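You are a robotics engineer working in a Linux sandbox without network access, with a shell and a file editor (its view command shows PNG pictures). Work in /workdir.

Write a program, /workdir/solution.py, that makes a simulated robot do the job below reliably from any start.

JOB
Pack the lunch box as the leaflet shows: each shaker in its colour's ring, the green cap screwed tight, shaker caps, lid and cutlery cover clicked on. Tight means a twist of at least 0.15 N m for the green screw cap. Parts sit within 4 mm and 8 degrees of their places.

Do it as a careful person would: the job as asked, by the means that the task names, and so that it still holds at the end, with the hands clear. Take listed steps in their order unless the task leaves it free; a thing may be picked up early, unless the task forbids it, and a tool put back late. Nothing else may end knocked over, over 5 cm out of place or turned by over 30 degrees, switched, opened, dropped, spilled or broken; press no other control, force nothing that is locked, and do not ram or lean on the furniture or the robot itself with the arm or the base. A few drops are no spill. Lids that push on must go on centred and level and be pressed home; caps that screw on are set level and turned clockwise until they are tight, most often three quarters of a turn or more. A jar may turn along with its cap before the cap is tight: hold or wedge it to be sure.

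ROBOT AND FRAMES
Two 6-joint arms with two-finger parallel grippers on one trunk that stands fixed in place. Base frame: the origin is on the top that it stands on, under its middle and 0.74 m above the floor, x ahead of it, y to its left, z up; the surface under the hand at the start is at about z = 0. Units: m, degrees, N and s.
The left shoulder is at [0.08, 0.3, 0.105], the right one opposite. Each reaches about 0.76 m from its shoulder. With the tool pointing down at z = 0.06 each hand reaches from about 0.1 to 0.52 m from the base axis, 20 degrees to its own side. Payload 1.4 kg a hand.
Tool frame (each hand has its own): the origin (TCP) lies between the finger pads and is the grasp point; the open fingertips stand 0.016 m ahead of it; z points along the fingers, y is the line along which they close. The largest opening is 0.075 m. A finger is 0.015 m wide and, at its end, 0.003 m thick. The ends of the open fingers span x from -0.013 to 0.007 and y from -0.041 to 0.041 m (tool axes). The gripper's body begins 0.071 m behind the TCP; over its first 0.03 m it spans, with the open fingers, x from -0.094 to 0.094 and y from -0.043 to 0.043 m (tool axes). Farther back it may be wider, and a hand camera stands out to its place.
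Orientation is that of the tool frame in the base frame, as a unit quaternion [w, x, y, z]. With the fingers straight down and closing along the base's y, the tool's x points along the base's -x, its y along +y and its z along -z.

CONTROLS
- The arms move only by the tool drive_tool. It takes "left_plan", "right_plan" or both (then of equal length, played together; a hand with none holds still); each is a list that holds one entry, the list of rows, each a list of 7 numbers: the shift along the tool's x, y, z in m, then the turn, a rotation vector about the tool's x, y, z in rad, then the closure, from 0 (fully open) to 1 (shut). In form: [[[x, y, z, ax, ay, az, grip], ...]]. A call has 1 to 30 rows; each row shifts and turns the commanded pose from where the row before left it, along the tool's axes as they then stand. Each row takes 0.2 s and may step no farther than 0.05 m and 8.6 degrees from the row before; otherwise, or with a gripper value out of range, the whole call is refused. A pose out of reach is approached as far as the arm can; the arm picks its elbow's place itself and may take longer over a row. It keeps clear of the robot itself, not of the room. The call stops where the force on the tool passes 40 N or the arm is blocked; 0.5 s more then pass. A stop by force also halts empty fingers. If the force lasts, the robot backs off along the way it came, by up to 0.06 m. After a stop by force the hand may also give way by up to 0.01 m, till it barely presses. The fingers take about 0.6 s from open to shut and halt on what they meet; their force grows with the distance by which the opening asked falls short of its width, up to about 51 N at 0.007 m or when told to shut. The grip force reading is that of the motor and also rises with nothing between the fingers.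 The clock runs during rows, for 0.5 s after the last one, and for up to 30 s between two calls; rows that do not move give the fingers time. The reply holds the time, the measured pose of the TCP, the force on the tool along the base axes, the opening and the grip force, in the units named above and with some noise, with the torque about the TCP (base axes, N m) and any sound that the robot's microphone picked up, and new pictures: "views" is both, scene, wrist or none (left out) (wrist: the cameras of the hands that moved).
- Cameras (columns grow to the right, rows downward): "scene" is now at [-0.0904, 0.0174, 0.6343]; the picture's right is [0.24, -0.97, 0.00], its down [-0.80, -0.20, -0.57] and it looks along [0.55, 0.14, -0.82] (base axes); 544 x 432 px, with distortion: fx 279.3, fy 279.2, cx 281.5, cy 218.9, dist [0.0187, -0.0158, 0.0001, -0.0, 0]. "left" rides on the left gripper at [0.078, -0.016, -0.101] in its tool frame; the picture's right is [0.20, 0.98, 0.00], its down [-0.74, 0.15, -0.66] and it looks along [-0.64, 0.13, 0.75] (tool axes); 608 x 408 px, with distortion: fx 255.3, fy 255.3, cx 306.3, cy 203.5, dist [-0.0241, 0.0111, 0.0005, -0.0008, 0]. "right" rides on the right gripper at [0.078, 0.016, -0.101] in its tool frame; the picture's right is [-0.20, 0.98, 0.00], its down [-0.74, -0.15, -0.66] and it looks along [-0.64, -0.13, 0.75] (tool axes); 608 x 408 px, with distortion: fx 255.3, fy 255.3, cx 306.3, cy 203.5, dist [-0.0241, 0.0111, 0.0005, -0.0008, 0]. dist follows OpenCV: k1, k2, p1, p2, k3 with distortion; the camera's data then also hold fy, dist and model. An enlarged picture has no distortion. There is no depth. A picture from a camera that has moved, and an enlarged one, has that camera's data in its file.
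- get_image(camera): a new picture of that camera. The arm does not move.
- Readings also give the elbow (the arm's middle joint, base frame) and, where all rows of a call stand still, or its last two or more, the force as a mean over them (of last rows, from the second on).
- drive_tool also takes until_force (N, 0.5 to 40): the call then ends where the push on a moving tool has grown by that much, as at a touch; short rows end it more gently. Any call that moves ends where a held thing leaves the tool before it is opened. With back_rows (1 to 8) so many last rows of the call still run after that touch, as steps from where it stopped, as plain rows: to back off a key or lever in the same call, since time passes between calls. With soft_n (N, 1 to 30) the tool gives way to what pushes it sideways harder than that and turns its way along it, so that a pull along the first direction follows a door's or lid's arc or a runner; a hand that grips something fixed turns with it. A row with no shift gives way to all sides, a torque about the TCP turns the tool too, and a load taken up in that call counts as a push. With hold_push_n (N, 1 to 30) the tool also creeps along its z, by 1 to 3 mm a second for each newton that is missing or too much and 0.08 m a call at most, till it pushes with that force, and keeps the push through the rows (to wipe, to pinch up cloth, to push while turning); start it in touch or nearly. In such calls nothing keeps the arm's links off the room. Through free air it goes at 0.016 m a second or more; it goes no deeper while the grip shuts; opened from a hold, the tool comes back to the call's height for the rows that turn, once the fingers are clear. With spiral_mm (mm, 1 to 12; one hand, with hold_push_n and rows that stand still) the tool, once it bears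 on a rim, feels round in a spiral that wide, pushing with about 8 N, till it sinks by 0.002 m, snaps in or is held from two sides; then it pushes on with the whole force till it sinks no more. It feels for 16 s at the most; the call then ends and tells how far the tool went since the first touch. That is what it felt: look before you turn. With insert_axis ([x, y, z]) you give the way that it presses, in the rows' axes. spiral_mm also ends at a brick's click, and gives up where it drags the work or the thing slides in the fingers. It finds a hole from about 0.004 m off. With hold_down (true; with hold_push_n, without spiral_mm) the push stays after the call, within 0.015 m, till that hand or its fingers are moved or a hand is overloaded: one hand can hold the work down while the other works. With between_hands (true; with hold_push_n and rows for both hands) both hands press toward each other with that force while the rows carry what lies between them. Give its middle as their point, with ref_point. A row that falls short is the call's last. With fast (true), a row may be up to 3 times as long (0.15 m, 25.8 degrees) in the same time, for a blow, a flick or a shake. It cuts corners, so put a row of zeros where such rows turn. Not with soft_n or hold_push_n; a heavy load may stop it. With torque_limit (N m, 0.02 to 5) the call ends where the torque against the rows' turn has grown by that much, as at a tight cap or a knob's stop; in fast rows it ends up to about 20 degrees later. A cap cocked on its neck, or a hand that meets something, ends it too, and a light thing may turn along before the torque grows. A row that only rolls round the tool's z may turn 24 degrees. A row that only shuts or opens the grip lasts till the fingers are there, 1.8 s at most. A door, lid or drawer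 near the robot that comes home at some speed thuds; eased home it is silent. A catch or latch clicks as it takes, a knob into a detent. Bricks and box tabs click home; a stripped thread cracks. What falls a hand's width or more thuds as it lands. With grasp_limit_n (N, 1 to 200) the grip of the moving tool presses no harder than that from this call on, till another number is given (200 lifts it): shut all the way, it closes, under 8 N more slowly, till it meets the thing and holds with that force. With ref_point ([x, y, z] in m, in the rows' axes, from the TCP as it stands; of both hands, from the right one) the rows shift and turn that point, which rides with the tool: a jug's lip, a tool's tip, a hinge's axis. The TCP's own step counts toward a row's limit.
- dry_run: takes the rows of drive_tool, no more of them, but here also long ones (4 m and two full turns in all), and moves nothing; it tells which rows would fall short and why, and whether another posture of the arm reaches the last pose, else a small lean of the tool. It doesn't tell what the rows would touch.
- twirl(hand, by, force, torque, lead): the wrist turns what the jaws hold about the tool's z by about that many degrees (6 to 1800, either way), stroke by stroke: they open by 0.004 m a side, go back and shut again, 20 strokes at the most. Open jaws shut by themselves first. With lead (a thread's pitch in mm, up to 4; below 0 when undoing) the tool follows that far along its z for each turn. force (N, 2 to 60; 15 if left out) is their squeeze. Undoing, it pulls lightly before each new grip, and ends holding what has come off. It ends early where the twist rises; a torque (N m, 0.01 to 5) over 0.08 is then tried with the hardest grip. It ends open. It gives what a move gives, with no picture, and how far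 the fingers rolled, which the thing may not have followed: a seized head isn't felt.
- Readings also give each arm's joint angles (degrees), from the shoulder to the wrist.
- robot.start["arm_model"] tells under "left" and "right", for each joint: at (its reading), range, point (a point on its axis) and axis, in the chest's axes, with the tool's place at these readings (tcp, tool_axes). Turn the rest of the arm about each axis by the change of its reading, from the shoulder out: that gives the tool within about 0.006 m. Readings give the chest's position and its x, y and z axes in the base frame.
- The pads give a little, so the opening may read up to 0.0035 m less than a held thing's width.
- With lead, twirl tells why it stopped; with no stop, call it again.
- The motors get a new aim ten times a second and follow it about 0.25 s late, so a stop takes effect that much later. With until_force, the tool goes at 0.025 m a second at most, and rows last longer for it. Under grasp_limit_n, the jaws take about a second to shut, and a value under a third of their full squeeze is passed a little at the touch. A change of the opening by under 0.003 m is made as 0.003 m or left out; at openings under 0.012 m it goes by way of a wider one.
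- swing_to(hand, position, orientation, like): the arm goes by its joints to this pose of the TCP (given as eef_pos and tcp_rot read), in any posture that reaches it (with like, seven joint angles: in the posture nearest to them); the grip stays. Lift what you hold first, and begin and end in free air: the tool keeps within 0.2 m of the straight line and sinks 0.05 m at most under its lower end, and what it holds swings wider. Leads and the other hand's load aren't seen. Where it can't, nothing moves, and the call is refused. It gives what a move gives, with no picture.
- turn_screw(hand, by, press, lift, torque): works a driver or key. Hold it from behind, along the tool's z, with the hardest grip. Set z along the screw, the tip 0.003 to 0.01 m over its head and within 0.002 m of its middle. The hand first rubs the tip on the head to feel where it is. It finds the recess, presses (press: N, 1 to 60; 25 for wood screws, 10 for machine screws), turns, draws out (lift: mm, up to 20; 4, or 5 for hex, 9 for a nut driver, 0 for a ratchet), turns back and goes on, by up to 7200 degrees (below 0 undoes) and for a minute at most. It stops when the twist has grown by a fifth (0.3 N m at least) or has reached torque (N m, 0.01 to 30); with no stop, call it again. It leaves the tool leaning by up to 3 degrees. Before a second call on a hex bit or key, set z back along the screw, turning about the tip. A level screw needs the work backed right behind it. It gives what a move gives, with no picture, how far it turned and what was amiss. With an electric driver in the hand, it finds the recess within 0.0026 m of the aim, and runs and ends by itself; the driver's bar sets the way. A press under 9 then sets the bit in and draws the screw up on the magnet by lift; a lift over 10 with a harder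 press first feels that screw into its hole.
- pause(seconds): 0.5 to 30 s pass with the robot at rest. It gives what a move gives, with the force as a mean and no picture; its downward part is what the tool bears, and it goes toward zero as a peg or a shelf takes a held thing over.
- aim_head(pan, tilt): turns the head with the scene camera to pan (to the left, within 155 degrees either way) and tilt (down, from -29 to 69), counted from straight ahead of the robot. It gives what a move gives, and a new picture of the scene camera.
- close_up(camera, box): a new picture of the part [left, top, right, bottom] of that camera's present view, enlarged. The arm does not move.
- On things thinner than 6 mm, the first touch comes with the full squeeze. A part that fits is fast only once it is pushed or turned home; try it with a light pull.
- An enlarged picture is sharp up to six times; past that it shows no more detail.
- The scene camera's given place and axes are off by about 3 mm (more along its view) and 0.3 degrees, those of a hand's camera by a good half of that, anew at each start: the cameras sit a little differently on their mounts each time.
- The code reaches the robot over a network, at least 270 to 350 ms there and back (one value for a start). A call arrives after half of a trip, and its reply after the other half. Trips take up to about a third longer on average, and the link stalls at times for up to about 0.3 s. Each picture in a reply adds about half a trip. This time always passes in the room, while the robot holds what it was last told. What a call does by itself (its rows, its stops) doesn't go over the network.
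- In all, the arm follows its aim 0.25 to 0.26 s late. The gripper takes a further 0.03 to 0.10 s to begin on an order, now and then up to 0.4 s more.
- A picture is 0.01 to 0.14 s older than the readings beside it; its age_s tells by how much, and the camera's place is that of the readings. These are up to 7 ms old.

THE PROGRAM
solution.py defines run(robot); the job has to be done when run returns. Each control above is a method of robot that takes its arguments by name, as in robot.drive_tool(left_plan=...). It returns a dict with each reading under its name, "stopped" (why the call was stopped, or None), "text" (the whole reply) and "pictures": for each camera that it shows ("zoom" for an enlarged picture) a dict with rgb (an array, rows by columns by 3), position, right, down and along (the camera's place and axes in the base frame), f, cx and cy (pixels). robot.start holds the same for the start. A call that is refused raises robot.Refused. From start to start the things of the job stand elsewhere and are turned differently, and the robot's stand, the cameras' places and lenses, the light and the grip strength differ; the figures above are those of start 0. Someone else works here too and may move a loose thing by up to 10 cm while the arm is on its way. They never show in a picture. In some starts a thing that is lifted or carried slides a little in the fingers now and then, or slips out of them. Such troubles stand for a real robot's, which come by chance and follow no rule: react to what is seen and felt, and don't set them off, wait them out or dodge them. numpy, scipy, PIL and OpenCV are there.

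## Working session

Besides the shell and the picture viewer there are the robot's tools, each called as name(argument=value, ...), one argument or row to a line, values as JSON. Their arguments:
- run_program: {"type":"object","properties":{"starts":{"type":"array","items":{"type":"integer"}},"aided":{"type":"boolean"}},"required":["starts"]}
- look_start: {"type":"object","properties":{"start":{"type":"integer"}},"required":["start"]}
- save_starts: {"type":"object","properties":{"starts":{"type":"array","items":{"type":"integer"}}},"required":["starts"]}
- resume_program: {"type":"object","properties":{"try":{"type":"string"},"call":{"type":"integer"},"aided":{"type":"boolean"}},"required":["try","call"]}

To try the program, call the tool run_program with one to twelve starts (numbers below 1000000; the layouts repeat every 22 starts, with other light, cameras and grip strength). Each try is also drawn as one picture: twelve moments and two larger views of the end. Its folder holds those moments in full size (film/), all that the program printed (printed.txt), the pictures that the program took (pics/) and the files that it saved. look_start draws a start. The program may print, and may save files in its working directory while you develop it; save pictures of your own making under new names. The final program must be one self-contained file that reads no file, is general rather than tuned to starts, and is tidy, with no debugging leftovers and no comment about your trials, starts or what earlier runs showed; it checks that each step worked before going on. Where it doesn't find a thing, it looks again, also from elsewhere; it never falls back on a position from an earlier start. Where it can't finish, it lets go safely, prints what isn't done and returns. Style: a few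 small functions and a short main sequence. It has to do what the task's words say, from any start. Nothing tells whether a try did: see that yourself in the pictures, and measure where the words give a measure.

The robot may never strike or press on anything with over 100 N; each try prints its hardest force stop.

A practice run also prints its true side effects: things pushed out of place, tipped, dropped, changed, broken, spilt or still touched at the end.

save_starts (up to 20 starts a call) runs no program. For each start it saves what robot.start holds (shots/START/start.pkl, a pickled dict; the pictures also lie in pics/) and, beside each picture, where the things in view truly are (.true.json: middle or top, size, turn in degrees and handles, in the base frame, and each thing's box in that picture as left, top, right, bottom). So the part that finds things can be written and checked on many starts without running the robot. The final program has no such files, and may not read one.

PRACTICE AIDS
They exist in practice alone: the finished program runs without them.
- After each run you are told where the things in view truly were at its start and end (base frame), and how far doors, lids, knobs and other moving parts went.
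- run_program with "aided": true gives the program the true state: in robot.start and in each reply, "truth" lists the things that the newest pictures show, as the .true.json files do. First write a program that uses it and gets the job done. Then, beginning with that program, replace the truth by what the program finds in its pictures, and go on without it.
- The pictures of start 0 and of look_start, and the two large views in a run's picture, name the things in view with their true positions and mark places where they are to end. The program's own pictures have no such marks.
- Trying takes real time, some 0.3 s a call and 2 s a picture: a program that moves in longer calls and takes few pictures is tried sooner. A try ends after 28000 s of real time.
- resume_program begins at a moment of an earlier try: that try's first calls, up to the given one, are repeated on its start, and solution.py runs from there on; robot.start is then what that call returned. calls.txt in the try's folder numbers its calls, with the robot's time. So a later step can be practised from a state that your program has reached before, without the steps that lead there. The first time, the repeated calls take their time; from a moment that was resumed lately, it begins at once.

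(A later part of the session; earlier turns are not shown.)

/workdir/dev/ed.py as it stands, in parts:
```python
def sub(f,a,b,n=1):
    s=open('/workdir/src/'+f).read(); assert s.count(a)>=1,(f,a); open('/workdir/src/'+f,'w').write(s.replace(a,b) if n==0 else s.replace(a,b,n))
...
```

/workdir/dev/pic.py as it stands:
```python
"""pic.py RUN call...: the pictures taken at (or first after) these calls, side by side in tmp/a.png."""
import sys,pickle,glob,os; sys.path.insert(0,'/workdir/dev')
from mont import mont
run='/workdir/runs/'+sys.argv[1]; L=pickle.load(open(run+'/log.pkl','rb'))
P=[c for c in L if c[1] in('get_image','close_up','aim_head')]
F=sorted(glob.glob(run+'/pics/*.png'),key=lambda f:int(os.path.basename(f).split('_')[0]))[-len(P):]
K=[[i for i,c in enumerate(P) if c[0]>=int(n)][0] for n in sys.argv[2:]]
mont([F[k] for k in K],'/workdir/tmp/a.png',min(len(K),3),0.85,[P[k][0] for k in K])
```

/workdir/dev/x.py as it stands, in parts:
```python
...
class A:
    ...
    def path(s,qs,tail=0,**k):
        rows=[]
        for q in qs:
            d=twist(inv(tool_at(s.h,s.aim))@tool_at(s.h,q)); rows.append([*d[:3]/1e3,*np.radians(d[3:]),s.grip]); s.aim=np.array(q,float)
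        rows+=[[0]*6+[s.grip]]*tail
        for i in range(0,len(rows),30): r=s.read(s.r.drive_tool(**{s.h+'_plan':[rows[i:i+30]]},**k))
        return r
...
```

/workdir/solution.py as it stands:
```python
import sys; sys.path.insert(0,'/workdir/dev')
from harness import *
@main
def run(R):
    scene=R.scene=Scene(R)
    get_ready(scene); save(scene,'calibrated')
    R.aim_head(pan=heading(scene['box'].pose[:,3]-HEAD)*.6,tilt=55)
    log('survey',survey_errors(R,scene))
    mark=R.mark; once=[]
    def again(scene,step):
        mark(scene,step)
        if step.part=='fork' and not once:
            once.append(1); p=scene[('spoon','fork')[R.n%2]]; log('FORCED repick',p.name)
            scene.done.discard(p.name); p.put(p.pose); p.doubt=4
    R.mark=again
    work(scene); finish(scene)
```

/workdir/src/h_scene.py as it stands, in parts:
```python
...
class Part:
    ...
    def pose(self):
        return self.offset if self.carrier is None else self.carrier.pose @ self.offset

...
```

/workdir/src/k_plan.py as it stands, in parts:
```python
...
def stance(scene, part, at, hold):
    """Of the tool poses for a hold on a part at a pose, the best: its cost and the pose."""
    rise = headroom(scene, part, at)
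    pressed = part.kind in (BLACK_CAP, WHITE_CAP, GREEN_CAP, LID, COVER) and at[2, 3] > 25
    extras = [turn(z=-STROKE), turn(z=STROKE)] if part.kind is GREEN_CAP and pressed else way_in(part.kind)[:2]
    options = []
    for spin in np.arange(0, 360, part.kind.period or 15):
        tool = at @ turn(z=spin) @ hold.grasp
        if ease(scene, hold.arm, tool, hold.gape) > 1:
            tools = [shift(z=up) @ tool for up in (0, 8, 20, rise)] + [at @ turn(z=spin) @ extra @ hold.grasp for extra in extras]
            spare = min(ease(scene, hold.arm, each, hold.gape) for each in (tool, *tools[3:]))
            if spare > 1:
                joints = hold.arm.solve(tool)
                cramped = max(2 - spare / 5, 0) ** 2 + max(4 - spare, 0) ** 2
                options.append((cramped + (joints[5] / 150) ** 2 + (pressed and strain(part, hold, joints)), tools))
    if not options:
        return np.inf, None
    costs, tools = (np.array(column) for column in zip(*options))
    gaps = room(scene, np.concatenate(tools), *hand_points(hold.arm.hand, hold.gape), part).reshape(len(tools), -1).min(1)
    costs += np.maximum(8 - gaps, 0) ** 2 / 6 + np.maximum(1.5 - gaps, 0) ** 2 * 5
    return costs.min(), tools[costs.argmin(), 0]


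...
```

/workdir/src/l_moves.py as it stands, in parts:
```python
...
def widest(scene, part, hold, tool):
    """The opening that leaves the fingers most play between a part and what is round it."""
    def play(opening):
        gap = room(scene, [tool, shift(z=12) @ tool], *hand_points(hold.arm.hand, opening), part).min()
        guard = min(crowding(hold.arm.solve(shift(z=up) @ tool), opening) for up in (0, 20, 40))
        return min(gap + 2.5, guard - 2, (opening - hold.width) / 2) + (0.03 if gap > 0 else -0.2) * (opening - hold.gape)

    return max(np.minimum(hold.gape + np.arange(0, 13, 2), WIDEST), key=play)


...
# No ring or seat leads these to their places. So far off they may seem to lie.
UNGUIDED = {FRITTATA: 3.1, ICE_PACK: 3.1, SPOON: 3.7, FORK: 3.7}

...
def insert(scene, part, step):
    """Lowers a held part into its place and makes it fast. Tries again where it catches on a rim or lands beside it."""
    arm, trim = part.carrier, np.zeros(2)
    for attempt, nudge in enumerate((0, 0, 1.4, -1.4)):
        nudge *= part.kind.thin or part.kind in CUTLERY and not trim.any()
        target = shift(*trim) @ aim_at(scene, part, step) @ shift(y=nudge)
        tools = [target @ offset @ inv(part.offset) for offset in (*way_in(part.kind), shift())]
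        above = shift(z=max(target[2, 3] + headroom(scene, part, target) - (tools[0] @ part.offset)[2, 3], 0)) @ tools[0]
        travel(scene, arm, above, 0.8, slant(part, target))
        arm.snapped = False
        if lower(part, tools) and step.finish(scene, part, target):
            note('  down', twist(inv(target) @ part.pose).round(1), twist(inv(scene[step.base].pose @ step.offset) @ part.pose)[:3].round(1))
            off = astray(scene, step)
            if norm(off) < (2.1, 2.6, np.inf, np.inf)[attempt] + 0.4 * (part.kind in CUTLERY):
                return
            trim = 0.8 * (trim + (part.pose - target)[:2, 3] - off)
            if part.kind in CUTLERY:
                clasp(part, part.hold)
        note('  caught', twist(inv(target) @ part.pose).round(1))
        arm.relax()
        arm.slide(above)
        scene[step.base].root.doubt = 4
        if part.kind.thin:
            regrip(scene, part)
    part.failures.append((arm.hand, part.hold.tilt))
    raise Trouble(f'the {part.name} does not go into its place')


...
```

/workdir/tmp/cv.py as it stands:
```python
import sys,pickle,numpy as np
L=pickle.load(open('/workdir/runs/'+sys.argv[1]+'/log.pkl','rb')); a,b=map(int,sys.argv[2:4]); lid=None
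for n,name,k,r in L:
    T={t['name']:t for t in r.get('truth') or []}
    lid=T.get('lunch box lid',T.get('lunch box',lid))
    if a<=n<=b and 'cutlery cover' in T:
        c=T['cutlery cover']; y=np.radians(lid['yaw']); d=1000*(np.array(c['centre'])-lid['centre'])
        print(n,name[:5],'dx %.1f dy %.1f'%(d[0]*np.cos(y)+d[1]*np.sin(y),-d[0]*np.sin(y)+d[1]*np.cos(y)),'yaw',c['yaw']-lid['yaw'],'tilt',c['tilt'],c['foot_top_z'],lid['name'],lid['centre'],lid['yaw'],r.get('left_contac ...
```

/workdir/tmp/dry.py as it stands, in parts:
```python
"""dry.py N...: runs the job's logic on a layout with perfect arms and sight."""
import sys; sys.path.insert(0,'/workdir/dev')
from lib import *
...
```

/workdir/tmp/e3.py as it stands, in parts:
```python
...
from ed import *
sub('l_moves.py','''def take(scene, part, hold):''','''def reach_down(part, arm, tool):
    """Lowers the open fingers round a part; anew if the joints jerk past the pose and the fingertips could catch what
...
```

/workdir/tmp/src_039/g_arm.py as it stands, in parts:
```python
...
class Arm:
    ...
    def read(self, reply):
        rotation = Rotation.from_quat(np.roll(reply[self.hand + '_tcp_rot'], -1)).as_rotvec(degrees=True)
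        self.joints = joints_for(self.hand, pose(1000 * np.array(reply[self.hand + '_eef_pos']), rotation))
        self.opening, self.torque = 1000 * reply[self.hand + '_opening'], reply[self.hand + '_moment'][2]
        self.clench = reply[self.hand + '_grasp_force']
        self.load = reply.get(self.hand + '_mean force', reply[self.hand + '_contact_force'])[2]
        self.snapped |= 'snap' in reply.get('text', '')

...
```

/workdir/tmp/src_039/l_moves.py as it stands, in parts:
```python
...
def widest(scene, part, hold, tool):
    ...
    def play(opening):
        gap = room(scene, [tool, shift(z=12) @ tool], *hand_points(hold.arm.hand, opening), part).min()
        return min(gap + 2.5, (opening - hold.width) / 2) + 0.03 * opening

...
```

```bash
cd /workdir; awk '/--- fork/{f=1} /FORCED/{f=0} f' runs/048_start245/log.txt | grep -vE "blur|side view" | cut -c1-130 | head -80; for s in 254 231 241; do awk '/FORCED/{f=1} /--- cover/{f=0} f' runs/048_start$s/log.txt | grep -E "plan|grasp" | cut -c1-110 | head -10; done
```

```text
--- fork # 798
plan fork 29.8 ('left', 45.0) None 3.8 18.3
  wide fork 0.63 0.63 [-3.3 -1.3 -3.3  0.   0.3  2.4]
  lengthwise fork 0.63 0.63 [ 0.  0. -0. -0. -0.  0.]
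  locate fork 0.63 250 [ 0.  -0.9 -0.8  0.   0.1  2. ]
  wide fork 0.64 0.69 [-3.5 -0.2 -2.1  0.   0.3  0.6]
  lengthwise fork 0.64 0.63 [-0.1 -0.  -0.2 -0.  -0.1  0.1]
  search fork 0.64 404 [-0.2  0.2 -0.  -0.  -0.1  0.4]
  locate fork 0.64 404 [-0.8  0.2 -0.2  0.   0.   0.4]
    settle 0 0.1 [-2.1  0.2 -2.1]
  grasp fork [-1.7  0.1 -2.2  0.2 -0.2 -0.1] opening 9.0 10 34.8
  in hand fork 0.74 308 [-1.9  0.4  4.6  0.3 -2.1  0.4]
  locate lid 0.77 912 [-0.   1.1  0.   0.2  0.2  0. ]
    settle 4 4.8 [-4.  -0.3 -3.7]
  caught [-0.3  0.2  5.4 -0.1 -0.   0.2]
  in hand fork 0.51 326 [-0.9 -0.1 -1.   0.2  1.5  0.1]
  locate lid 0.87 907 [-0.2 -0.1  0.1  0.1  0.1 -0. ]
    settle 4 4.6 [-4.9  0.2 -3.8]
  caught [-0.9 -0.2  6.2  0.1 -0.   0. ]
  in hand fork 0.64 305 [-1.2  0.3  2.1 -0.3  2.8 -0.4]
  locate lid 0.85 917 [ 0.   0.2 -0.1  0.1  0.  -0. ]
    settle 0 9.1 [-4.1  0.4 -3.6]
  caught [-0.1 -0.4  5.4 -0.1 -0.   0.1]
  in hand fork 0.42 303 [-0.4  1.1 -1.4 -0.5 -0.1  0.1]

Trouble: the fork has slipped in the fingers
--- fork # 854
  in hand fork 0.58 335 [ 0.9  0.6 -0.4  0.1  3.2  0.5]
    settle 0 1.4 [0.4 0.2 1.7]
plan fork 29.5 ('left', 45.0) None 3.2 18.3
  wide fork 0.49 0.56 [ 2.   0.2 -2.3  0.   0.2  0.9]
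  lengthwise fork 0.49 0.5 [ 0.4  0.   0.3 -0.  -0.1 -0.1]
  locate fork 0.49 268 [ 3.4  0.6 -1.   0.   0.3  0.7]
  wide fork 0.61 0.72 [-0.8 -0.4 -0.5 -0.   0.3  0.3]
  lengthwise fork 0.61 0.6 [ 0.2 -0.1 -0.2 -0.  -0.3  0.1]
  search fork 0.61 403 [-2.6 -0.4 -0.  -0.  -0.3  0.3]
  locate fork 0.62 395 [-3.5 -0.7 -1.3  0.  -0.2  0.6]
  wide fork 0.66 0.68 [ 2.2 -0.   0.1  0.   0.3 -0.2]
  lengthwise fork 0.66 0.65 [ 0.2  0.   0.  -0.  -0.1  0. ]
  locate fork 0.66 395 [ 1.5 -0.2 -0.7  0.   0.1 -0.1]
    settle 0 0.4 [ 1.2 -0.1  1.5]
  too deep -2.6
    settle 0 1.0 [-1.4  0.1  0.4]
  grasp fork [-2.3 -0.  -0.6 -0.1  0.  -0.2] opening 9.0 10 33.0
  in hand fork 0.84 287 [-2.   0.4  0.8  0.5 -2.2  0.3]
  locate lid 0.84 911 [-0.2  0.  -0.1  0.1  0.   0. ]
    settle 0 10.1 [-2.9  0.  -3.6]
  caught [ 0.3 -0.   4.6  0.  -0.   0.1]
  in hand fork 0.59 297 [-0.4 -0.6 -1.5  0.7  2.3  0.6]
  locate lid 0.84 921 [ 0.1 -0.1 -0.   0.  -0.  -0. ]
    settle 4 5.1 [-4.6 -1.1 -5.6]
  caught [ 0.7  1.2  7.2  0.1 -0.1  0.2]
  in hand fork 0.75 282 [-1.1  0.3  1.6 -0.3  1.1 -0.5]
  locate lid 0.86 923 [-0.1 -0.1  0.1 -0.  -0.  -0. ]
    settle 4 4.5 [-4.8 -0.3 -5. ]
  caught [ 0.3  0.4  6.9  0.  -0.2 -0.1]
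  in hand fork 0.75 284 [ 0.1  0.2  0.2 -0.1  0.4 -0.2]
  locate lid 0.84 921 [-0.   0.2  0.  -0.   0.  -0. ]
    settle 0 8.7 [-3.4 -1.7 -3.3]
  caught [ 0.1  1.9  4.8  0.6 -0.1  0.1]

Trouble: the fork does not go into its place
--- fork # 942
  in hand fork 0.49 291 [ 1.3  0.6 -1.3 -0.1  2.7  0.7]
    settle 0 3.8 [-2.1 -2.   3.2]
plan fork 31.7 ('left', -24.0) [300. 580. 150.] 4.4 18.3
  locate fork 0.96 213 [-2.  -0.3  0.   0.  -0.1  0.8]
  locate fork 0.87 409 [ 0.2  0.4  0.3 -0.  -0.1 -0.2]
    settle 0 0.5 [ 0.1  1.1 -0.5]
  grasp fork [-0.6  0.2  1.9 -0.1  0.1  0.2] opening 9.4 10 33.0
  in hand fork 1.0 130 [ 1.2  0.3 -1.5 -0.2  0.8  0.5]
    settle 0 4.6 [ 1.1  0.  -2.7]
plan fork 19.0 ('left', 0.0) None 0.4 18.3
  lengthwise fork 0.78 0.78 [-3.7 -0.2  0.9  0.  -0.1 -0.1]
  locate fork 0.78 175 [-0.6  3.6 -0.7  0.   0.  -0.4]
  lengthwise fork 0.84 0.84 [ 0. -0. -0. -0. -0. -0.]
  locate fork 0.84 326 [-0.1  0.5 -1.3  0.   0.  -0.1]
    settle 0 0.9 [-0.6 -1.1 -0.1]
  grasp fork [-0.2 -0.9 -0.3  0.1 -0.1  0.1] opening 9.4 10 26.9
  in hand fork 0.98 168 [ 0.3  0.2  0.   0.   0.5 -0. ]
plan spoon 35.5 ('left', 0.0) None 17.2 18.3
  grasp spoon [  0.4  -0.9 -10.3   0.1   0.2  -0.3] opening 15.2 10 0.3
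plan spoon 43.0 ('left', 12.0) None 24.5 18.9
  grasp spoon [ -3.1  -0.  -11.7  -0.   -0.2  -0.1] opening 26.9 10 0.0
plan spoon 43.2 ('left', -12.0) None 25.0 18.9
  grasp spoon [  3.3  -0.7 -14.7  -0.2   0.6   0.2] opening 26.9 10 0.1
plan spoon 39.0 ('left', 24.0) None 20.6 21.0
  grasp spoon [-4.9 -0.3 -9.6 -0.3  0.1 -0. ] opening 15.2 10 0.3
plan spoon 53.5 ('left', 0.0) None 35.0 23.3
  grasp spoon [  0.3   1.  -12.3  -0.3  -0.1  -0.1] opening 26.9 10 0.1
plan fork 31.2 ('left', 0.0) None 13.0 18.2
  grasp fork [ -0.2   0.1 -14.6   0.1   0.3  -0.2] opening 28.7 10 0.1
plan fork 39.8 ('left', 12.0) None 21.6 18.8
  grasp fork [ -2.5  -1.1 -14.1   0.1   0.2  -0. ] opening 26.6 10 0.1
plan fork 33.7 ('right', 12.0) None 15.5 18.8
  grasp fork [-1.   0.5 -6.2  0.5 -0.7  0.1] opening 27.3 10 0.1
plan fork 35.8 ('left', 0.0) None 17.6 20.7
  grasp fork [  1.7  -0.7 -14.    0.1   0.2  -0.2] opening 26.6 10 0.1
plan fork 42.4 ('left', 24.0) None 24.2 20.7
  grasp fork [ -5.8  -0.1 -13.6  -0.    0.2  -0.1] opening 26.6 10 0.1
plan fork 32.7 ('left', 0.0) None 14.5 18.2
  grasp fork [ -1.1   0.1 -12.8   0.   -0.2   0.1] opening 28.1 10 0.2
plan fork 34.6 ('left', -12.0) None 16.4 18.8
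  grasp fork [  3.3   0.6 -13.4  -0.2   0.2   0.3] opening 27.2 10 0.1
plan fork 36.4 ('left', 12.0) None 18.2 18.9
  grasp fork [ -3.    0.3 -14.   -0.    0.3  -0.1] opening 27.2 10 0.1
plan fork 36.5 ('left', 24.0) None 18.2 20.9
  grasp fork [ -5.2   0.1 -13.    0.1   0.4   0.2] opening 27.2 10 0.2
plan fork 35.8 ('left', 0.0) None 17.5 23.2
  grasp fork [-0.7 -0.  -4.  -0.  -0.1  0.2] opening 9.2 10 22.0
```

```bash
cd /workdir; cat src/e_kin.py | sed -n 55,99p; sed -n 1,50p src/i_route.py
```

```text
                 (19, 0, 40, -163, 0, 480, 33), (4, 0, 30, 4, 0, 31, 10), (60, -300, 105, 48, -254, 360, 10)])


def crowding(joints, opening):
    """How much room either arm has in a posture, before the guard keeps it from the stand or from the other arm."""
    _, _, wrist, _, tool = links('left', joints)
    balls = [(x, side * y, z) for x, y, z in ((-4, opening / 2, 5), (1, opening / 2 + 18, -60), (-69, 45, -65)) for side in (-1, 1)]
    ways = np.r_[carried(tool, [*balls, (90, -21, -103)]), carried(wrist, [(22, 10, -26)])][:, None] - RODS[:, :3]
    rods = RODS[:, 3:6] - RODS[:, :3]
    ways -= rods * np.clip((ways * rods).sum(2) / (rods * rods).sum(1), 0, 1)[..., None]
    return ((norm(ways, axis=2) + RODS[:, 6]).min(1) - (79, 79, 80, 80, 93, 93, 79, 133)).min()


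def finger(side):
    """A finger's cross-sections from tip to root, its inner face at y = 0."""
    return [block(7 - back, thick, z, z, (7 + back) / 2, side * thick / 2)[::2]
            for z, back, thick in ((16, -5, 2.5), (-16, -37, 7.5), (-54, -75, 24), (-72, -96, 24))]


FINGERS = {side: [Solid('robot', np.vstack(finger(side)[:2])), Solid('robot', np.vstack(finger(side)[1:]))] for side in (-1, 1)}
FINGERTIPS = [Solid('black', [(x, side * (37.7 + y), z) for z, back, thick in ((15.5, -3, 2), (13, -6.6, 3), (-16, -30, 7.5))
                              for x in (6.3, back) for y in (0, thick)]) for side in (-1, 1)]
PAD = np.array([(x, 0, z) for z in np.arange(15.5, -12, -1) for x in np.arange(6, max(z - 19, -13), -1)])
PALM = [Solid('robot', block(106, 92, -95, -70, -43)), Solid('robot', drum(30, -200, -95, -44))]
LIMBS = [[Solid('robot', block(80, 80, -40, 304))], [Solid('robot', block(325, 76, -38, 98, 122))],
         [Solid('robot', block(130, 80, -105, 35, 30))]]
STAND = [*(Solid('robot', points) for y in (-300, 300) for points in (drum(42, 0, 140, 60, y), block(72, 202, 0, 6, 60, y))),
         Solid('robot', drum(55, 0, 20)), Solid('robot', np.r_[drum(28, 0, 1), drum(28, 480, 481, -125)])]


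def hand_bodies(tool, opening):
    return [(PALM, tool)] + [(FINGERS[side], tool @ shift(y=side * opening / 2)) for side in (-1, 1)]


def hand_points(hand, opening):
    """Points all over a hand, and how far to keep things from each."""
    points = []
    for z in (16, 11, 5, -1, -8, -16, -28, -40, -54):
        back, thick = z - 21, np.interp(z, (-54, -16, 16), (24, 7.5, 2.5))
        for x in np.linspace(7, back, 2 + int((7 - back) / (6.5 if z > -20 else 14))):
            points += [(x, side * (opening / 2 + thick), z, max(-z / 12, 0)) for side in (-1, 1)]
    points += [(x, y * max(40, opening / 2 + 20), -72, 12) for x in (-90, -44, 3) for y in (-1, 0, 1)]
    points = np.array([*points, (89, -16 * SIDE[hand], -116, 26), (40, -8 * SIDE[hand], -122, 14), (-44, 0, -130, 38),
                       (-44, 0, -185, 45), (-44, 0, -240, 50)])
    return points[:, :3], points[:, 3]
# ---------------------------------------------------------------- ways for the arms

TUCKED = np.array([-75, -15, 75, 75, 90, 0.0])
PARKED = np.array([-145, 50, 30, 80, 90, 0.0])


def held_by(scene, arm):
    return next((part for part in scene.parts.values() if part.carrier is arm), None)


def other_arm(scene, arm):
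    return scene.arms[1 - scene.arms.index(arm)]


def slack(joints):
    """How far joint angles are from the ends of their ranges. A nearly straight elbow adds little reach."""
    return min(*joints - LOWEST, *HIGHEST - joints, max(joints[2] - LOWEST[2], 0) ** 2 / 45)


def leeway(scene, arm, joints, opening):
    """How much room a posture has: before the robot's guard, as reckoned and as met with, between the wrist's motor
    and the leaflet, and between the load and the upper arm."""
    gaps = [crowding(joints, opening)] + [2 * abs(joints - refused).max() - 16 for refused in arm.refused]
    (shoulder, _, wrist, _, tool), leaflet, held = links(arm.hand, joints), scene['leaflet'], held_by(scene, arm)
    if leaflet.known:
        gaps.append(LEAFLET.solids[1].distance(carried(inv(leaflet.pose) @ pose(arm.errors[:3]) @ wrist, (55, 0, -70))) - 58)
    if held and held.kind is not BOX:
        gaps.append(LIMBS[0][0].distance(carried(inv(shoulder) @ tool @ held.offset, held.kind.hem)).min() - 8)
    return min(gaps)


def ease(scene, arm, tool, opening):
    """How far a pose of the tool is from all limits of the arm, in about degrees."""
    joints = arm.solve(tool)
    spare = slack(joints)
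    return spare if spare < 0 else min(spare, leeway(scene, arm, joints, opening) / 2 + 1.5)


def room(scene, tools, points, margins, *but):
    """For each of some poses: how far points that ride with it keep from everything but the parts named."""
    tools = np.array(tools)
    placed = points @ tools[:, :3, :3].transpose(0, 2, 1) + tools[:, None, :3, 3]
    return clearance(placed, margins, scene.bodies(*but) + [(STAND, np.eye(4))])


def outfit(scene, arm):
    """Points all over a hand and its load, and how far to keep things from each."""
    points, margins = hand_points(arm.hand, arm.gape)
    held = held_by(scene, arm)
    load = carried(held.offset, held.kind.hem) if held else np.zeros((0, 3))
```

```bash
cd /workdir; sed -i "s/'cutlery cover' in T/sys.argv[4] in T/; s/T\['cutlery cover'\]/T[sys.argv[4]]/" tmp/cv.py; python3 tmp/cv.py 048_start245 798 850 "travel fork" | cut -c1-150 | awk 'NR<45'; python3 dev/pic.py 048_start245 800 802 811; ls runs/048_start245/fits | grep fork | head -30 | tr '\n' ' '
```

```text
798 get_i dx -153.7 dy -277.0 yaw -236.0 tilt 0 [0.012, 0.02] lunch box [0.209, 0.48, 0.021] 163.0 None
799 swing dx -153.7 dy -277.0 yaw -236.0 tilt 0 [0.012, 0.02] lunch box [0.209, 0.48, 0.021] 163.0 [-0.4, 0.1, -0.1]
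800 drive dx -153.7 dy -277.0 yaw -236.0 tilt 0 [0.012, 0.02] lunch box [0.209, 0.48, 0.021] 163.0 [3.5, 2.9, 0.8]
801 get_i dx -153.7 dy -277.0 yaw -236.0 tilt 0 [0.012, 0.02] lunch box [0.209, 0.48, 0.021] 163.0 None
802 drive dx -153.7 dy -277.0 yaw -236.0 tilt 0 [0.012, 0.02] lunch box [0.209, 0.48, 0.021] 163.0 [4.1, 2.6, 0.7]
803 close dx -153.7 dy -277.0 yaw -236.0 tilt 0 [0.012, 0.02] lunch box [0.209, 0.48, 0.021] 163.0 None
804 drive dx -153.7 dy -277.0 yaw -236.0 tilt 0 [0.012, 0.02] lunch box [0.209, 0.48, 0.021] 163.0 [0.8, 0.3, 0.5]
805 drive dx -153.7 dy -277.0 yaw -236.0 tilt 0 [0.012, 0.02] lunch box [0.209, 0.48, 0.021] 163.0 [4.2, 2.9, 0.7]
806 drive dx -153.7 dy -277.0 yaw -236.0 tilt 0 [0.012, 0.02] lunch box [0.209, 0.48, 0.021] 163.0 [3.1, 1.5, 0.7]
807 drive dx -153.7 dy -277.0 yaw -236.0 tilt 0 [0.012, 0.02] lunch box [0.209, 0.48, 0.021] 163.0 [2.6, 0.4, 0.9]
808 drive dx -153.7 dy -277.0 yaw -236.0 tilt 0 [0.012, 0.02] lunch box [0.209, 0.48, 0.021] 163.0 [2.9, 2.0, 1.2]
809 drive dx -153.7 dy -277.0 yaw -236.0 tilt 0 [0.012, 0.02] lunch box [0.209, 0.48, 0.021] 163.0 [2.5, 0.9, 0.0]
810 drive dx -153.7 dy -277.0 yaw -236.0 tilt 0 [0.012, 0.02] lunch box [0.209, 0.48, 0.021] 163.0 [2.8, 1.7, 1.4]
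811 drive dx -153.7 dy -277.0 yaw -236.0 tilt 0 [0.012, 0.02] lunch box [0.209, 0.48, 0.021] 163.0 [1.3, 1.2, -0.4]
812 drive dx -153.7 dy -277.0 yaw -236.0 tilt 0 [0.012, 0.02] lunch box [0.209, 0.48, 0.021] 163.0 [0.4, 0.0, 0.1]
813 drive dx -152.8 dy -276.8 yaw -236.0 tilt 0 [0.012, 0.02] lunch box [0.209, 0.48, 0.021] 163.0 [0.2, 0.2, -0.3]
814 drive dx -151.4 dy -274.3 yaw -236.0 tilt 0 [0.035, 0.044] lunch box [0.209, 0.48, 0.021] 163.0 [-4.1, -2.4, -0.8]
815 drive dx 88.7 dy -33.5 yaw -320.0 tilt 1 [0.097, 0.106] lunch box [0.209, 0.48, 0.021] 163.0 [-1.2, -0.5, 1.4]
816 get_i dx 88.7 dy -33.5 yaw -320.0 tilt 0 [0.097, 0.105] lunch box [0.209, 0.48, 0.021] 163.0 None
817 close dx 88.7 dy -33.5 yaw -320.0 tilt 0 [0.097, 0.105] lunch box [0.209, 0.48, 0.021] 163.0 None
818 drive dx 2.2 dy -14.0 yaw 0.0 tilt 2 [0.086, 0.1] lunch box [0.209, 0.48, 0.021] 163.0 [-1.3, 0.4, 0.9]
819 drive dx 2.3 dy -10.8 yaw 0.0 tilt 2 [0.087, 0.1] lunch box [0.209, 0.48, 0.021] 163.0 [-1.2, -0.1, 0.8]
820 drive dx 1.6 dy -12.1 yaw 0.0 tilt 2 [0.088, 0.101] lunch box [0.209, 0.48, 0.021] 163.0 [-0.8, 0.1, 0.6]
821 drive dx 0.6 dy -12.4 yaw 0.0 tilt 2 [0.077, 0.09] lunch box [0.209, 0.48, 0.021] 163.0 [-0.6, 0.1, 0.9]
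822 drive dx 1.3 dy -11.1 yaw 0.0 tilt 2 [0.072, 0.085] lunch box [0.209, 0.48, 0.021] 163.0 [-0.5, 0.9, 1.0]
823 drive dx 1.3 dy -11.1 yaw 0.0 tilt 2 [0.069, 0.081] lunch box [0.209, 0.48, 0.021] 163.0 [0.0, 0.4, 1.2]
824 drive dx 1.3 dy -11.1 yaw 0.0 tilt 2 [0.066, 0.079] lunch box [0.209, 0.48, 0.021] 163.0 [-0.1, 0.1, 1.6]
825 drive dx 0.3 dy -11.4 yaw 0.0 tilt 5 [0.059, 0.079] lunch box [0.209, 0.48, 0.021] 163.0 [-2.1, 0.8, 6.6]
826 drive dx 0.3 dy -11.4 yaw 0.0 tilt 5 [0.059, 0.079] lunch box [0.209, 0.48, 0.021] 163.0 [-0.4, 1.0, 0.4]
827 drive dx 1.4 dy -7.9 yaw 0.0 tilt 5 [0.083, 0.103] lunch box [0.209, 0.48, 0.021] 163.0 [1.8, 0.7, 0.0]
828 drive dx 88.7 dy -33.5 yaw -320.0 tilt 3 [0.095, 0.111] lunch box [0.209, 0.48, 0.021] 163.0 [-1.7, -1.0, 0.9]
829 get_i dx 88.7 dy -33.5 yaw -320.0 tilt 3 [0.095, 0.111] lunch box [0.209, 0.48, 0.021] 163.0 None
830 close dx 88.7 dy -33.5 yaw -320.0 tilt 3 [0.094, 0.11] lunch box [0.209, 0.48, 0.021] 163.0 None
831 drive dx 1.6 dy -12.1 yaw 0.0 tilt 3 [0.084, 0.1] lunch box [0.209, 0.48, 0.021] 163.0 [-0.6, 0.1, 0.4]
832 drive dx 1.3 dy -11.1 yaw 0.0 tilt 4 [0.075, 0.091] lunch box [0.209, 0.48, 0.021] 163.0 [-1.4, 0.6, 1.4]
833 drive dx -0.3 dy -12.6 yaw 0.0 tilt 4 [0.071, 0.087] lunch box [0.209, 0.48, 0.021] 163.0 [-1.0, -0.7, 1.1]
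834 drive dx -0.3 dy -12.6 yaw 0.0 tilt 4 [0.067, 0.084] lunch box [0.209, 0.48, 0.021] 163.0 [-1.3, 0.4, 0.7]
835 drive dx -0.3 dy -12.6 yaw 0.0 tilt 4 [0.062, 0.079] lunch box [0.209, 0.48, 0.021] 163.0 [-1.0, 0.6, 1.6]
836 drive dx -0.6 dy -11.7 yaw 0.0 tilt 5 [0.059, 0.079] lunch box [0.209, 0.48, 0.021] 163.0 [-1.3, 1.1, 5.0]
837 drive dx -0.6 dy -11.7 yaw 0.0 tilt 5 [0.059, 0.079] lunch box [0.209, 0.48, 0.021] 163.0 [-0.2, 0.1, 1.0]
838 drive dx -0.2 dy -9.5 yaw 0.0 tilt 5 [0.082, 0.102] lunch box [0.209, 0.48, 0.021] 163.0 [0.7, 0.7, -2.9]
839 drive dx 88.4 dy -32.6 yaw -320.0 tilt 5 [0.093, 0.112] lunch box [0.209, 0.48, 0.021] 163.0 [-1.6, 0.3, 0.6]
840 get_i dx 87.4 dy -32.9 yaw -320.0 tilt 5 [0.092, 0.112] lunch box [0.209, 0.48, 0.021] 163.0 None
841 close dx 87.4 dy -32.9 yaw -320.0 tilt 5 [0.092, 0.111] lunch box [0.209, 0.48, 0.021] 163.0 None
1001_8_fork.jpg 723_0_fork.jpg 801_0_fork.jpg 801_1_fork.jpg 801_2_fork.jpg 801_3_fork.jpg 801_4_fork.jpg 801_5_fork.jpg 801_6_fork.jpg 801_7_fork.jpg 801_8_fork.jpg 801_9_fork.jpg 803_0_fork.jpg 803_1_fork.jpg 803_2_fork.jpg 803_3_fork.jpg 803_4_fork.jpg 803_5_fork.jpg 803_6_fork.jpg 803_7_fork.jpg 803_8_fork.jpg 803_9_fork.jpg 817_5_fork.jpg 830_8_fork.jpg 830_9_fork.jpg 841_2_fork.jpg 841_3_fork.jpg 854_6_fork.jpg 854_7_fork.jpg 858_8_fork.jpg 
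```

View /workdir/tmp/a.png

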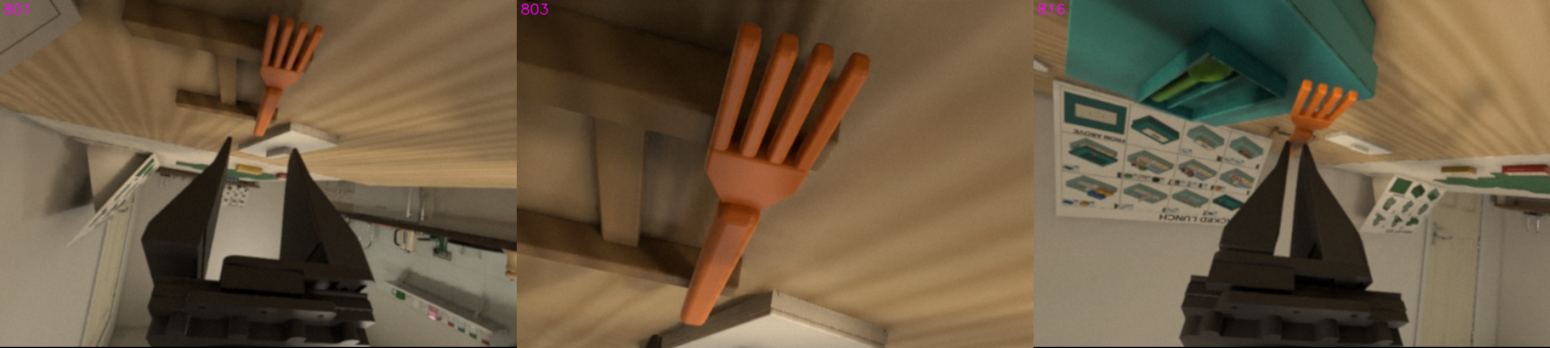

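```bash
cd /workdir; cat > tmp/e4.py <<'E'
import sys; sys.path.insert(0,'/workdir/dev')
from ed import *
sub('k_plan.py','''    return costs.min(), tools[costs.argmin(), 0]''','''    costs += (part.kind in CUTLERY and at[2, 3] > 50) * (hold.tilt / 7) ** 2  # Its tray takes an exact hand.
    return costs.min(), tools[costs.argmin(), 0]''')
sub('l_moves.py','''    return max(np.minimum(hold.gape + np.arange(0, 13, 2), WIDEST), key=play)''','''    in_tray = part.kind in CUTLERY and part.pose[2, 3] > 50
    return hold.width + 3 if in_tray else max(np.minimum(hold.gape + np.arange(0, 13, 2), WIDEST), key=play)''')
sub('l_moves.py','''+ (0.03 if gap > 0 else -0.2) * (opening - hold.gape)''','''+ 0.03 * opening''')
sub('l_moves.py','SPOON: 3.7, FORK: 3.7','SPOON: 4, FORK: 4')
sub('l_moves.py','''            if norm(off) < (2.1, 2.6, np.inf, np.inf)[attempt] + 0.4 * (part.kind in CUTLERY):
                return
            trim = 0.8 * (trim + (part.pose - target)[:2, 3] - off)
''','''            if norm(off) < (2.1, 2.6, 3.1, np.inf)[attempt] + 0.3 * (part.kind in CUTLERY):
                return
            trim = trim - 0.7 * off
''')
E
python3 tmp/e4.py; grep -h -A1 astray runs/04[678]_*/log.txt | grep -B1 caught | grep astray | head -40 | cut -c1-80; cat tmp/dry.py | head -40
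```

```text
  astray 0.82 0.74 [1.5 1.5 0.8] [ 0.2 -1.2 -0.1 -0.   0.1  0.2]
  astray 0.84 0.68 [-2.7 -1.3  0.6] [ 1.2  1.1 -1.6 -0.3 -0.1 -0. ]
  astray 0.87 0.95 [ 0.7  2.1 -0.2] [ 0.1 -0.6 -0.2 -0.   0.  -0.1]
  astray 0.87 0.76 [ 1.3 -2.2  0. ] [-1.1  0.5 -0.3  0.1 -0.1 -0. ]
  astray 0.91 1.0 [0.3 2.4 0.2] [-0.4 -1.4 -0.1  0.2 -0.1  0. ]
  astray 0.79 0.73 [1.  2.1 0.7] [-0.3 -1.4 -0.2  0.1  0.1  0.1]
  astray 0.88 0.78 [ 2.  -1.2  0.1] [-1.7  0.4  0.   0.1 -0.1  0.2]
  astray 0.83 0.74 [2.  1.2 0.6] [-0.7 -0.5  0.   0.   0.1  0. ]
  astray 0.91 0.88 [-3.  -0.9  0.7] [ 0.4 -1.   0.2  0.  -0.   0.2]
  astray 0.9 0.91 [-3.2 -1.7  0.8] [ 0.5 -1.2 -0.1  0.1 -0.   0.3]
  astray 0.91 0.94 [-2.9 -0.5  0.7] [ 0.6 -0.9 -0.   0.  -0.   0.2]
  astray 0.89 0.87 [-2.4 -1.9  0.8] [ 0.4 -1.2  0.   0.1 -0.   0.3]
  astray 0.77 0.78 [-1.6 -2.5  0.7] [-0.1  2.   0.1  0.2 -0.2  0.3]
  astray 0.9 0.96 [-2.4 -1.   0. ] [ 0.8  0.3  0.4 -0.  -0.   0.3]
  astray 0.89 0.71 [-2.7  0.5 -0.1] [ 0.2 -0.3  0.3 -0.   0.   0. ]
  astray 0.91 0.8 [-5.5  0.4 -0.5] [ 0.4 -0.3  0.4  0.   0.1  0.1]
  astray 0.91 1.0 [ 0.7 -2.  -0.2] [-0.9  0.4  0.3 -0.3 -0.1  0.1]
  astray 0.77 0.67 [-2.6  0.7 -0. ] [-0.2 -0.6  0.   0.  -0.   0. ]
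  astray 0.81 0.75 [ 3.  -0.3  0.7] [-0.7 -0.4  0.   0.   0.   0. ]
  astray 0.87 0.68 [ 0.3  3.  -0. ] [ 0.1 -1.   0.1 -0.1 -0.   0.2]
  astray 0.74 0.72 [0.1 2.1 1. ] [-0.  -1.1 -0.1  0.   0.   0.1]
  astray 0.76 0.77 [1.1 1.8 0.8] [-0.3 -0.9 -0.3 -0.   0.   0. ]
"""dry.py N...: runs the job's logic on a layout with perfect arms and sight."""
import sys; sys.path.insert(0,'/workdir/dev')
from lib import *
import lib,re
G=lib.__dict__
class Fake:
    Refused=KeyError
    n=0; last={'left_grasp_force':0,'right_grasp_force':0,'left_contact_force':0,'right_contact_force':0}
    def __init__(s,st): s.start=pickle.load(open('shots/0/start.pkl','rb'))
    def mark(s,*a): pass
def layout(st):
    if os.path.exists('tmp/layout%d.pkl'%st): return pickle.load(open('tmp/layout%d.pkl'%st,'rb'))
    f=[f for f in sorted(glob.glob('runs/*_start%d/ck_calibrated.pkl'%st))][-1]
    return {n:p['offset'] for n,p in pickle.load(open(f,'rb'))['parts'].items() if p.get('found',True)}
def follow(s,path):
    s.robot.n+=1; s.aim=s.goal=s.joints=path[-1]
    if min(slack(j) for j in path)<-1.5: out.append("!range")
    if min(crowding(j,s.gape) for j in path)<-8: out.append('!crowd %.0f'%min(crowding(j,s.gape) for j in path))
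    s.snapped|=s.push>15; s.clench=3; s.torque=.4
    if s.closure<1: s.opening=75*(1-s.closure)
def grip(s,opening,force=200):
    s.robot.n+=1; s.closure=1-opening/75; s.opening=opening or getattr(s,'wanted',0); s.clench=3
Arm.follow,Arm.grip=follow,grip
def look(s,points=None): s.robot.n+=1
Arm.look=look
_take=take
def take(scene,part,hold): hold.arm.wanted=hold.width; _take(scene,part,hold)
G.update(astray=lambda *a:np.zeros(2),take=take,locate=lambda *a:0,keep_up=lambda *a:0,check_hold=lambda *a:1,sight_along=lambda *a:1,verify=lambda *a:0,inspect=lambda *a:0,seek=lambda *a:0)
def pr(*a):
    if not a: return
    t=' '.join(map(str,a))
    if a[0]=='plan': out.append('| %s %.0f %s%s%s'%(a[1].replace(' divider','D').replace('frittata ','F').replace('tomato ','T').replace(' shaker',''),a[2],a[3] and a[3][0][0],a[3] and a[3][1],'' if a[4] is None else '*'))
    elif a[0]=='Trouble:' or 'Not done' in t or a[0] in('room','draw'): out.append('!!'+t)
    elif 'blur' in t and V: out.append('b%s'%a[2])
    elif 'side view' in t and V: out.append('>%s'%a[1])
G['print']=G['note']=pr
V='-v' in sys.argv
def make(st):
    scene=Scene(Fake(st))
    for n,o in layout(st).items():
```

```bash
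cd /workdir; (python3 tmp/dry.py 0 1 2 3 4 5 6 7 8 9 10 > tmp/d1.txt 2>&1 &  python3 tmp/dry.py 12 13 14 15 16 17 18 19 20 21 > tmp/d2.txt 2>&1; wait); cat tmp/d1.txt tmp/d2.txt | sed -E 's/^([0-9]+) .*(\| lid.*)/\1 \2/' | cut -c1-330
```

```text
0 | lid 0 l0.0 | spoon 19 l0.0 | fork 18 l0.0 | cover 18 l45.0* | cover 0 l0.0
1 | lid 0 l0.0 | spoon 19 l0.0 | fork 19 l0.0 | cover 10 l45.0
2 | lid 0 l0.0 | spoon 19 l0.0 | fork 19 l0.0 | cover 17 l45.0* | cover 0 l0.0
3 | lid 1 l0.0 | spoon 38 l34.86* | spoon 18 l0.0 | fork 34 l-24.0* | fork 21 l0.0 | cover 9 l45.0
4 | lid 4 r24.0 | spoon 27 l12.0* | spoon 18 r0.0 | fork 26 l0.0* | fork 18 r0.0 | cover 10 l-12.0* | cover 0 r0.0
5 | lid 0 l0.0 | spoon 18 l0.0 | fork 18 l0.0 | cover 1 l12.0
6 | lid 1 l12.0 | spoon 26 l-12.0 | fork 22 l12.0 | cover 18 l45.0* | cover 0 l0.0
7 | lid 0 l0.0 | spoon 18 l0.0 | fork 18 l0.0 | cover 14 l35.0* | cover 0 l0.0
8 | lid 0 l0.0 | spoon 19 l0.0 | fork 19 l0.0 | cover 1 l12.0
9 | lid 0 l0.0 | spoon 19 l0.0 | fork 19 l0.0 | cover 3 l24.0
10 | lid 0 l0.0 | spoon 19 l0.0 | fork 19 l0.0 | cover 3 l24.0
12 | lid 0 l0.0 | spoon 44 l35.0* | spoon 19 l0.0 | fork 19 l0.0 | cover 1 l12.0
13 | lid 1 l-12.0 | spoon 30 l24.0* | spoon 19 l0.0 | fork 22 l12.0 !!draw -2.2083832415597926 [-47.  53.  57.  23.  93. -87.] [468. 809.  55.] [-69. -86.] | cover 10 l45.0
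14 | lid 1 l12.0 | spoon 22 l12.0 | fork 22 l12.0 !!draw 4.650996257941298 [-41.  53.  52.  39.  87.  86.] [560. 666.  57.] [-60. -44.] | cover 6 l35.0
15 | lid 0 l0.0 | spoon 18 l0.0 | fork 18 l0.0 | cover 14 l35.0* | cover 0 l0.0
16 | lid 3 l24.0 | spoon 29 l24.0* | spoon 18 l0.0 | fork 22 l12.0 !!draw -2.625659948583583 [-57.  68.  29.  36.  93. -87.] [391. 899.  55.] [-53. -96.] | cover 10 l45.0
17 | lid 0 l0.0 | spoon 22 l12.0 | fork 19 l0.0 | cover 5 l24.0
18 | lid 0 l0.0 | spoon 19 l0.0 | fork 19 l0.0 !!draw -4.13573127047666 [-19.  60.  32.  61.  92. -86.] [608. 542.  58.] [-101.  -44.] | cover 3 l24.0
19 | lid 0 l0.0 | spoon 19 l0.0 | fork 19 l0.0 | cover 6 l35.0
20 | lid 1 l0.0 | spoon 35 l35.0* | spoon 18 l0.0 | fork 32 l35.0* | fork 18 l0.0 !!draw -1.6921704486169817 [-61.  57.  51.  26.  87.  87.] [430. 849.  55.] [-89. -65.] !!draw -2.59573111641796 [-66.  50.  51.  52.  88.  86.] [338. 806.  59.] [-103.  -40.] | cover 17 l45.0* | cover 0 l0.0
21 | lid 0 l0.0 | spoon 25 l-12.0 | fork 22 l12.0 !!draw -3.766858105546847 [-39.  56.  40.  57.  92. -86.] [488. 708.  59.] [-101.  -44.] | cover 6 l35.0
```

```bash
cd /workdir; cat > tmp/ct.py <<'E'
import sys,glob,re,collections
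out=collections.defaultdict(list)
for r in sys.argv[1:]:
  for f in sorted(glob.glob('/workdir/runs/%s_*/log.txt'%r)):
    cur=None
    for l in open(f):
        m=re.match(r"plan ([a-z ]+?)( \d)? [\d.]+ \('\w+', (-?[\d.]+)\) None",l)
        if l.startswith('plan'): cur=None
        if m: cur=[0,0,f.split('/')[3]]; out[m[1],abs(round(float(m[3])))].append(cur)
        if cur and l.startswith('  caught'): cur[0]+=1
        if cur and l.startswith('Trouble') and 'missed' not in l: cur[1]+=1
        if l.startswith('== check'): cur=None
for k,v in sorted(out.items()):
    bad=[(a,b,c[1:3]+':'+c[9:]) for a,b,c in v if a+b]
    if k[0] in('cover','lid','black cap','white cap','green cap','pot','salt shaker','pepper shaker','long divider','short divider'): print(k,len(v),len(bad),bad[:7])
E
python3 tmp/ct.py 042 043 044 046 048
```

```text
('black cap', 0) 36 1 [(0, 1, '48:241')]
('black cap', 12) 6 0 []
('black cap', 24) 2 0 []
('cover', 0) 12 1 [(0, 1, '44:213')]
('cover', 12) 6 0 []
('cover', 24) 10 1 [(0, 1, '43:198')]
('cover', 35) 6 1 [(0, 1, '46:42')]
('cover', 45) 8 0 []
('green cap', 0) 29 1 [(0, 1, '46:223')]
('green cap', 12) 5 0 []
('green cap', 24) 10 0 []
('lid', 0) 37 2 [(0, 1, '43:203'), (1, 0, '44:216')]
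('lid', 12) 4 0 []
('lid', 24) 3 0 []
('long divider', 0) 3 0 []
('long divider', 12) 46 2 [(1, 0, '43:204'), (9, 4, '46:65')]
('long divider', 24) 3 2 [(0, 1, '46:65'), (0, 3, '46:65')]
('pepper shaker', 0) 33 0 []
('pepper shaker', 12) 8 0 []
('pepper shaker', 24) 2 1 [(0, 1, '44:212')]
('pepper shaker', 35) 5 0 []
('pot', 0) 30 2 [(0, 1, '43:206'), (0, 1, '48:254')]
('pot', 12) 13 0 []
('pot', 24) 2 0 []
('salt shaker', 0) 35 1 [(0, 8, '46:64')]
('salt shaker', 12) 5 1 [(0, 1, '46:64')]
('salt shaker', 24) 7 2 [(0, 1, '46:226'), (0, 1, '46:42')]
('short divider', 0) 4 0 []
('short divider', 12) 5 0 []
('short divider', 24) 38 0 []
('white cap', 0) 38 0 []
('white cap', 12) 5 0 []
```

```bash
cd /workdir; cat dev/build.py; python3 dev/build.py; wc solution.py; python3 -m pyflakes solution.py 2>&1 | head; grep -n "note\|robot.keep\|robot.mark\|__import__\|robot\.n\b\|robot.last" solution.py | head; head -40 solution.py; awk 'length>135' solution.py | wc -l; head -5 runs/048_start240/calls.txt | cut -c1-200
```

```text
"""Joins src into one self-contained solution.py without the development notes."""
import glob,re,sys
parts=[]
for f in sorted(glob.glob('/workdir/src/*.py')):
    parts.append(''.join(l for l in open(f) if not re.match(r'\s*(note\(|scene\.robot\.(keep|mark)\()',l)).strip('\n'))
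s='\n\n\n'.join(parts)+'\n'; compile(s,'solution.py','exec')
assert not re.search(r'note\(|robot\.(last|n\b|keep|mark)|open\(',s)
open(sys.argv[1] if len(sys.argv)>1 else '/workdir/solution.py','w').write(s); print(len(s.splitlines()),'lines')
2178 lines
  2178  14563 111473 solution.py
python3.13: No module named pyflakes
"""Packs the lunch box as its leaflet shows. Lengths are in mm, angles in degrees; a pose is a 4 x 4 matrix."""
from collections import namedtuple
from contextlib import suppress
from copy import copy
from functools import cached_property, lru_cache
from itertools import product

import cv2
import numpy as np
from numpy.linalg import inv, norm
from scipy.optimize import least_squares
from scipy.spatial import ConvexHull
from scipy.spatial.distance import cdist
from scipy.spatial.transform import Rotation

cv2.setNumThreads(1)


# ---------------------------------------------------------------- poses

def pose(shift=(0, 0, 0), turn=(0, 0, 0)):
    """The pose with this shift and this rotation vector."""
    result = np.eye(4)
    result[:3, :3] = cv2.Rodrigues(np.radians(np.asarray(turn, float)))[0]
    result[:3, 3] = shift
    return result


def shift(x=0.0, y=0.0, z=0.0):
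    return pose((x, y, z))


def turn(x=0.0, y=0.0, z=0.0):
    return pose(turn=(x, y, z))


def twist(of):
    """The shift and the rotation vector of a pose, as six numbers."""
    return np.r_[of[:3, 3], Rotation.from_matrix(of[:3, :3]).as_rotvec(degrees=True)]

10
1 0.9 s swing_to
2 8.0 s drive_tool
3 10.3 s drive_tool
4 11.3 s swing_to
5 18.2 s drive_tool
```

```bash
cd /workdir; cat > tmp/lint.py <<'E'
import ast,re,collections
s=open('/workdir/solution.py').read(); t=ast.parse(s)
names=collections.Counter(n.id for n in ast.walk(t) if isinstance(n,ast.Name) and isinstance(n.ctx,ast.Load))
attrs=collections.Counter(n.attr for n in ast.walk(t) if isinstance(n,ast.Attribute) and isinstance(n.ctx,ast.Load))
for n in t.body:
    if isinstance(n,(ast.FunctionDef,ast.ClassDef)) and not names[n.name] and n.name!='run': print('unused',n.name)
    if isinstance(n,(ast.Import,ast.ImportFrom)):
        for a in n.names:
            if not names[a.asname or a.name]: print('unused import',a.name)
    if isinstance(n,ast.Assign):
        for x in ast.walk(n):
            if isinstance(x,ast.Name) and isinstance(x.ctx,ast.Store) and not names[x.id]: print('unused const',x.id)
    if isinstance(n,ast.ClassDef):
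        for m in n.body:
            if isinstance(m,ast.FunctionDef) and not attrs[m.name] and not m.name.startswith('__'): print('unused method',n.name,m.name)
for a in {n.attr for n in ast.walk(t) if isinstance(n,ast.Attribute) and isinstance(n.ctx,ast.Store)}:
    if not attrs[a]: print('unused attr',a)
for f in ast.walk(t):
    if isinstance(f,ast.FunctionDef):
        L={n.id for n in ast.walk(f) if isinstance(n,ast.Name) and isinstance(n.ctx,ast.Load)}
        for n in {n.id for n in ast.walk(f) if isinstance(n,ast.Name) and isinstance(n.ctx,ast.Store)}|{a.arg for a in f.args.args}:
            if n not in L and n not in('_','self'): print('unused local',f.name,n)
print([ (i+1,len(l)) for i,l in enumerate(s.split('\n')) if len(l)>132])
E
python3 tmp/lint.py; cp solution.py tmp/solution_049.py
```

```text
unused local calibrate miss
unused local rest scene
unused local click scene
unused local screw scene
[(245, 136), (254, 136), (551, 133), (1214, 148), (1226, 146), (1274, 170), (1340, 138), (1355, 144), (1498, 134), (1590, 140), (1796, 139), (1987, 139)]
```

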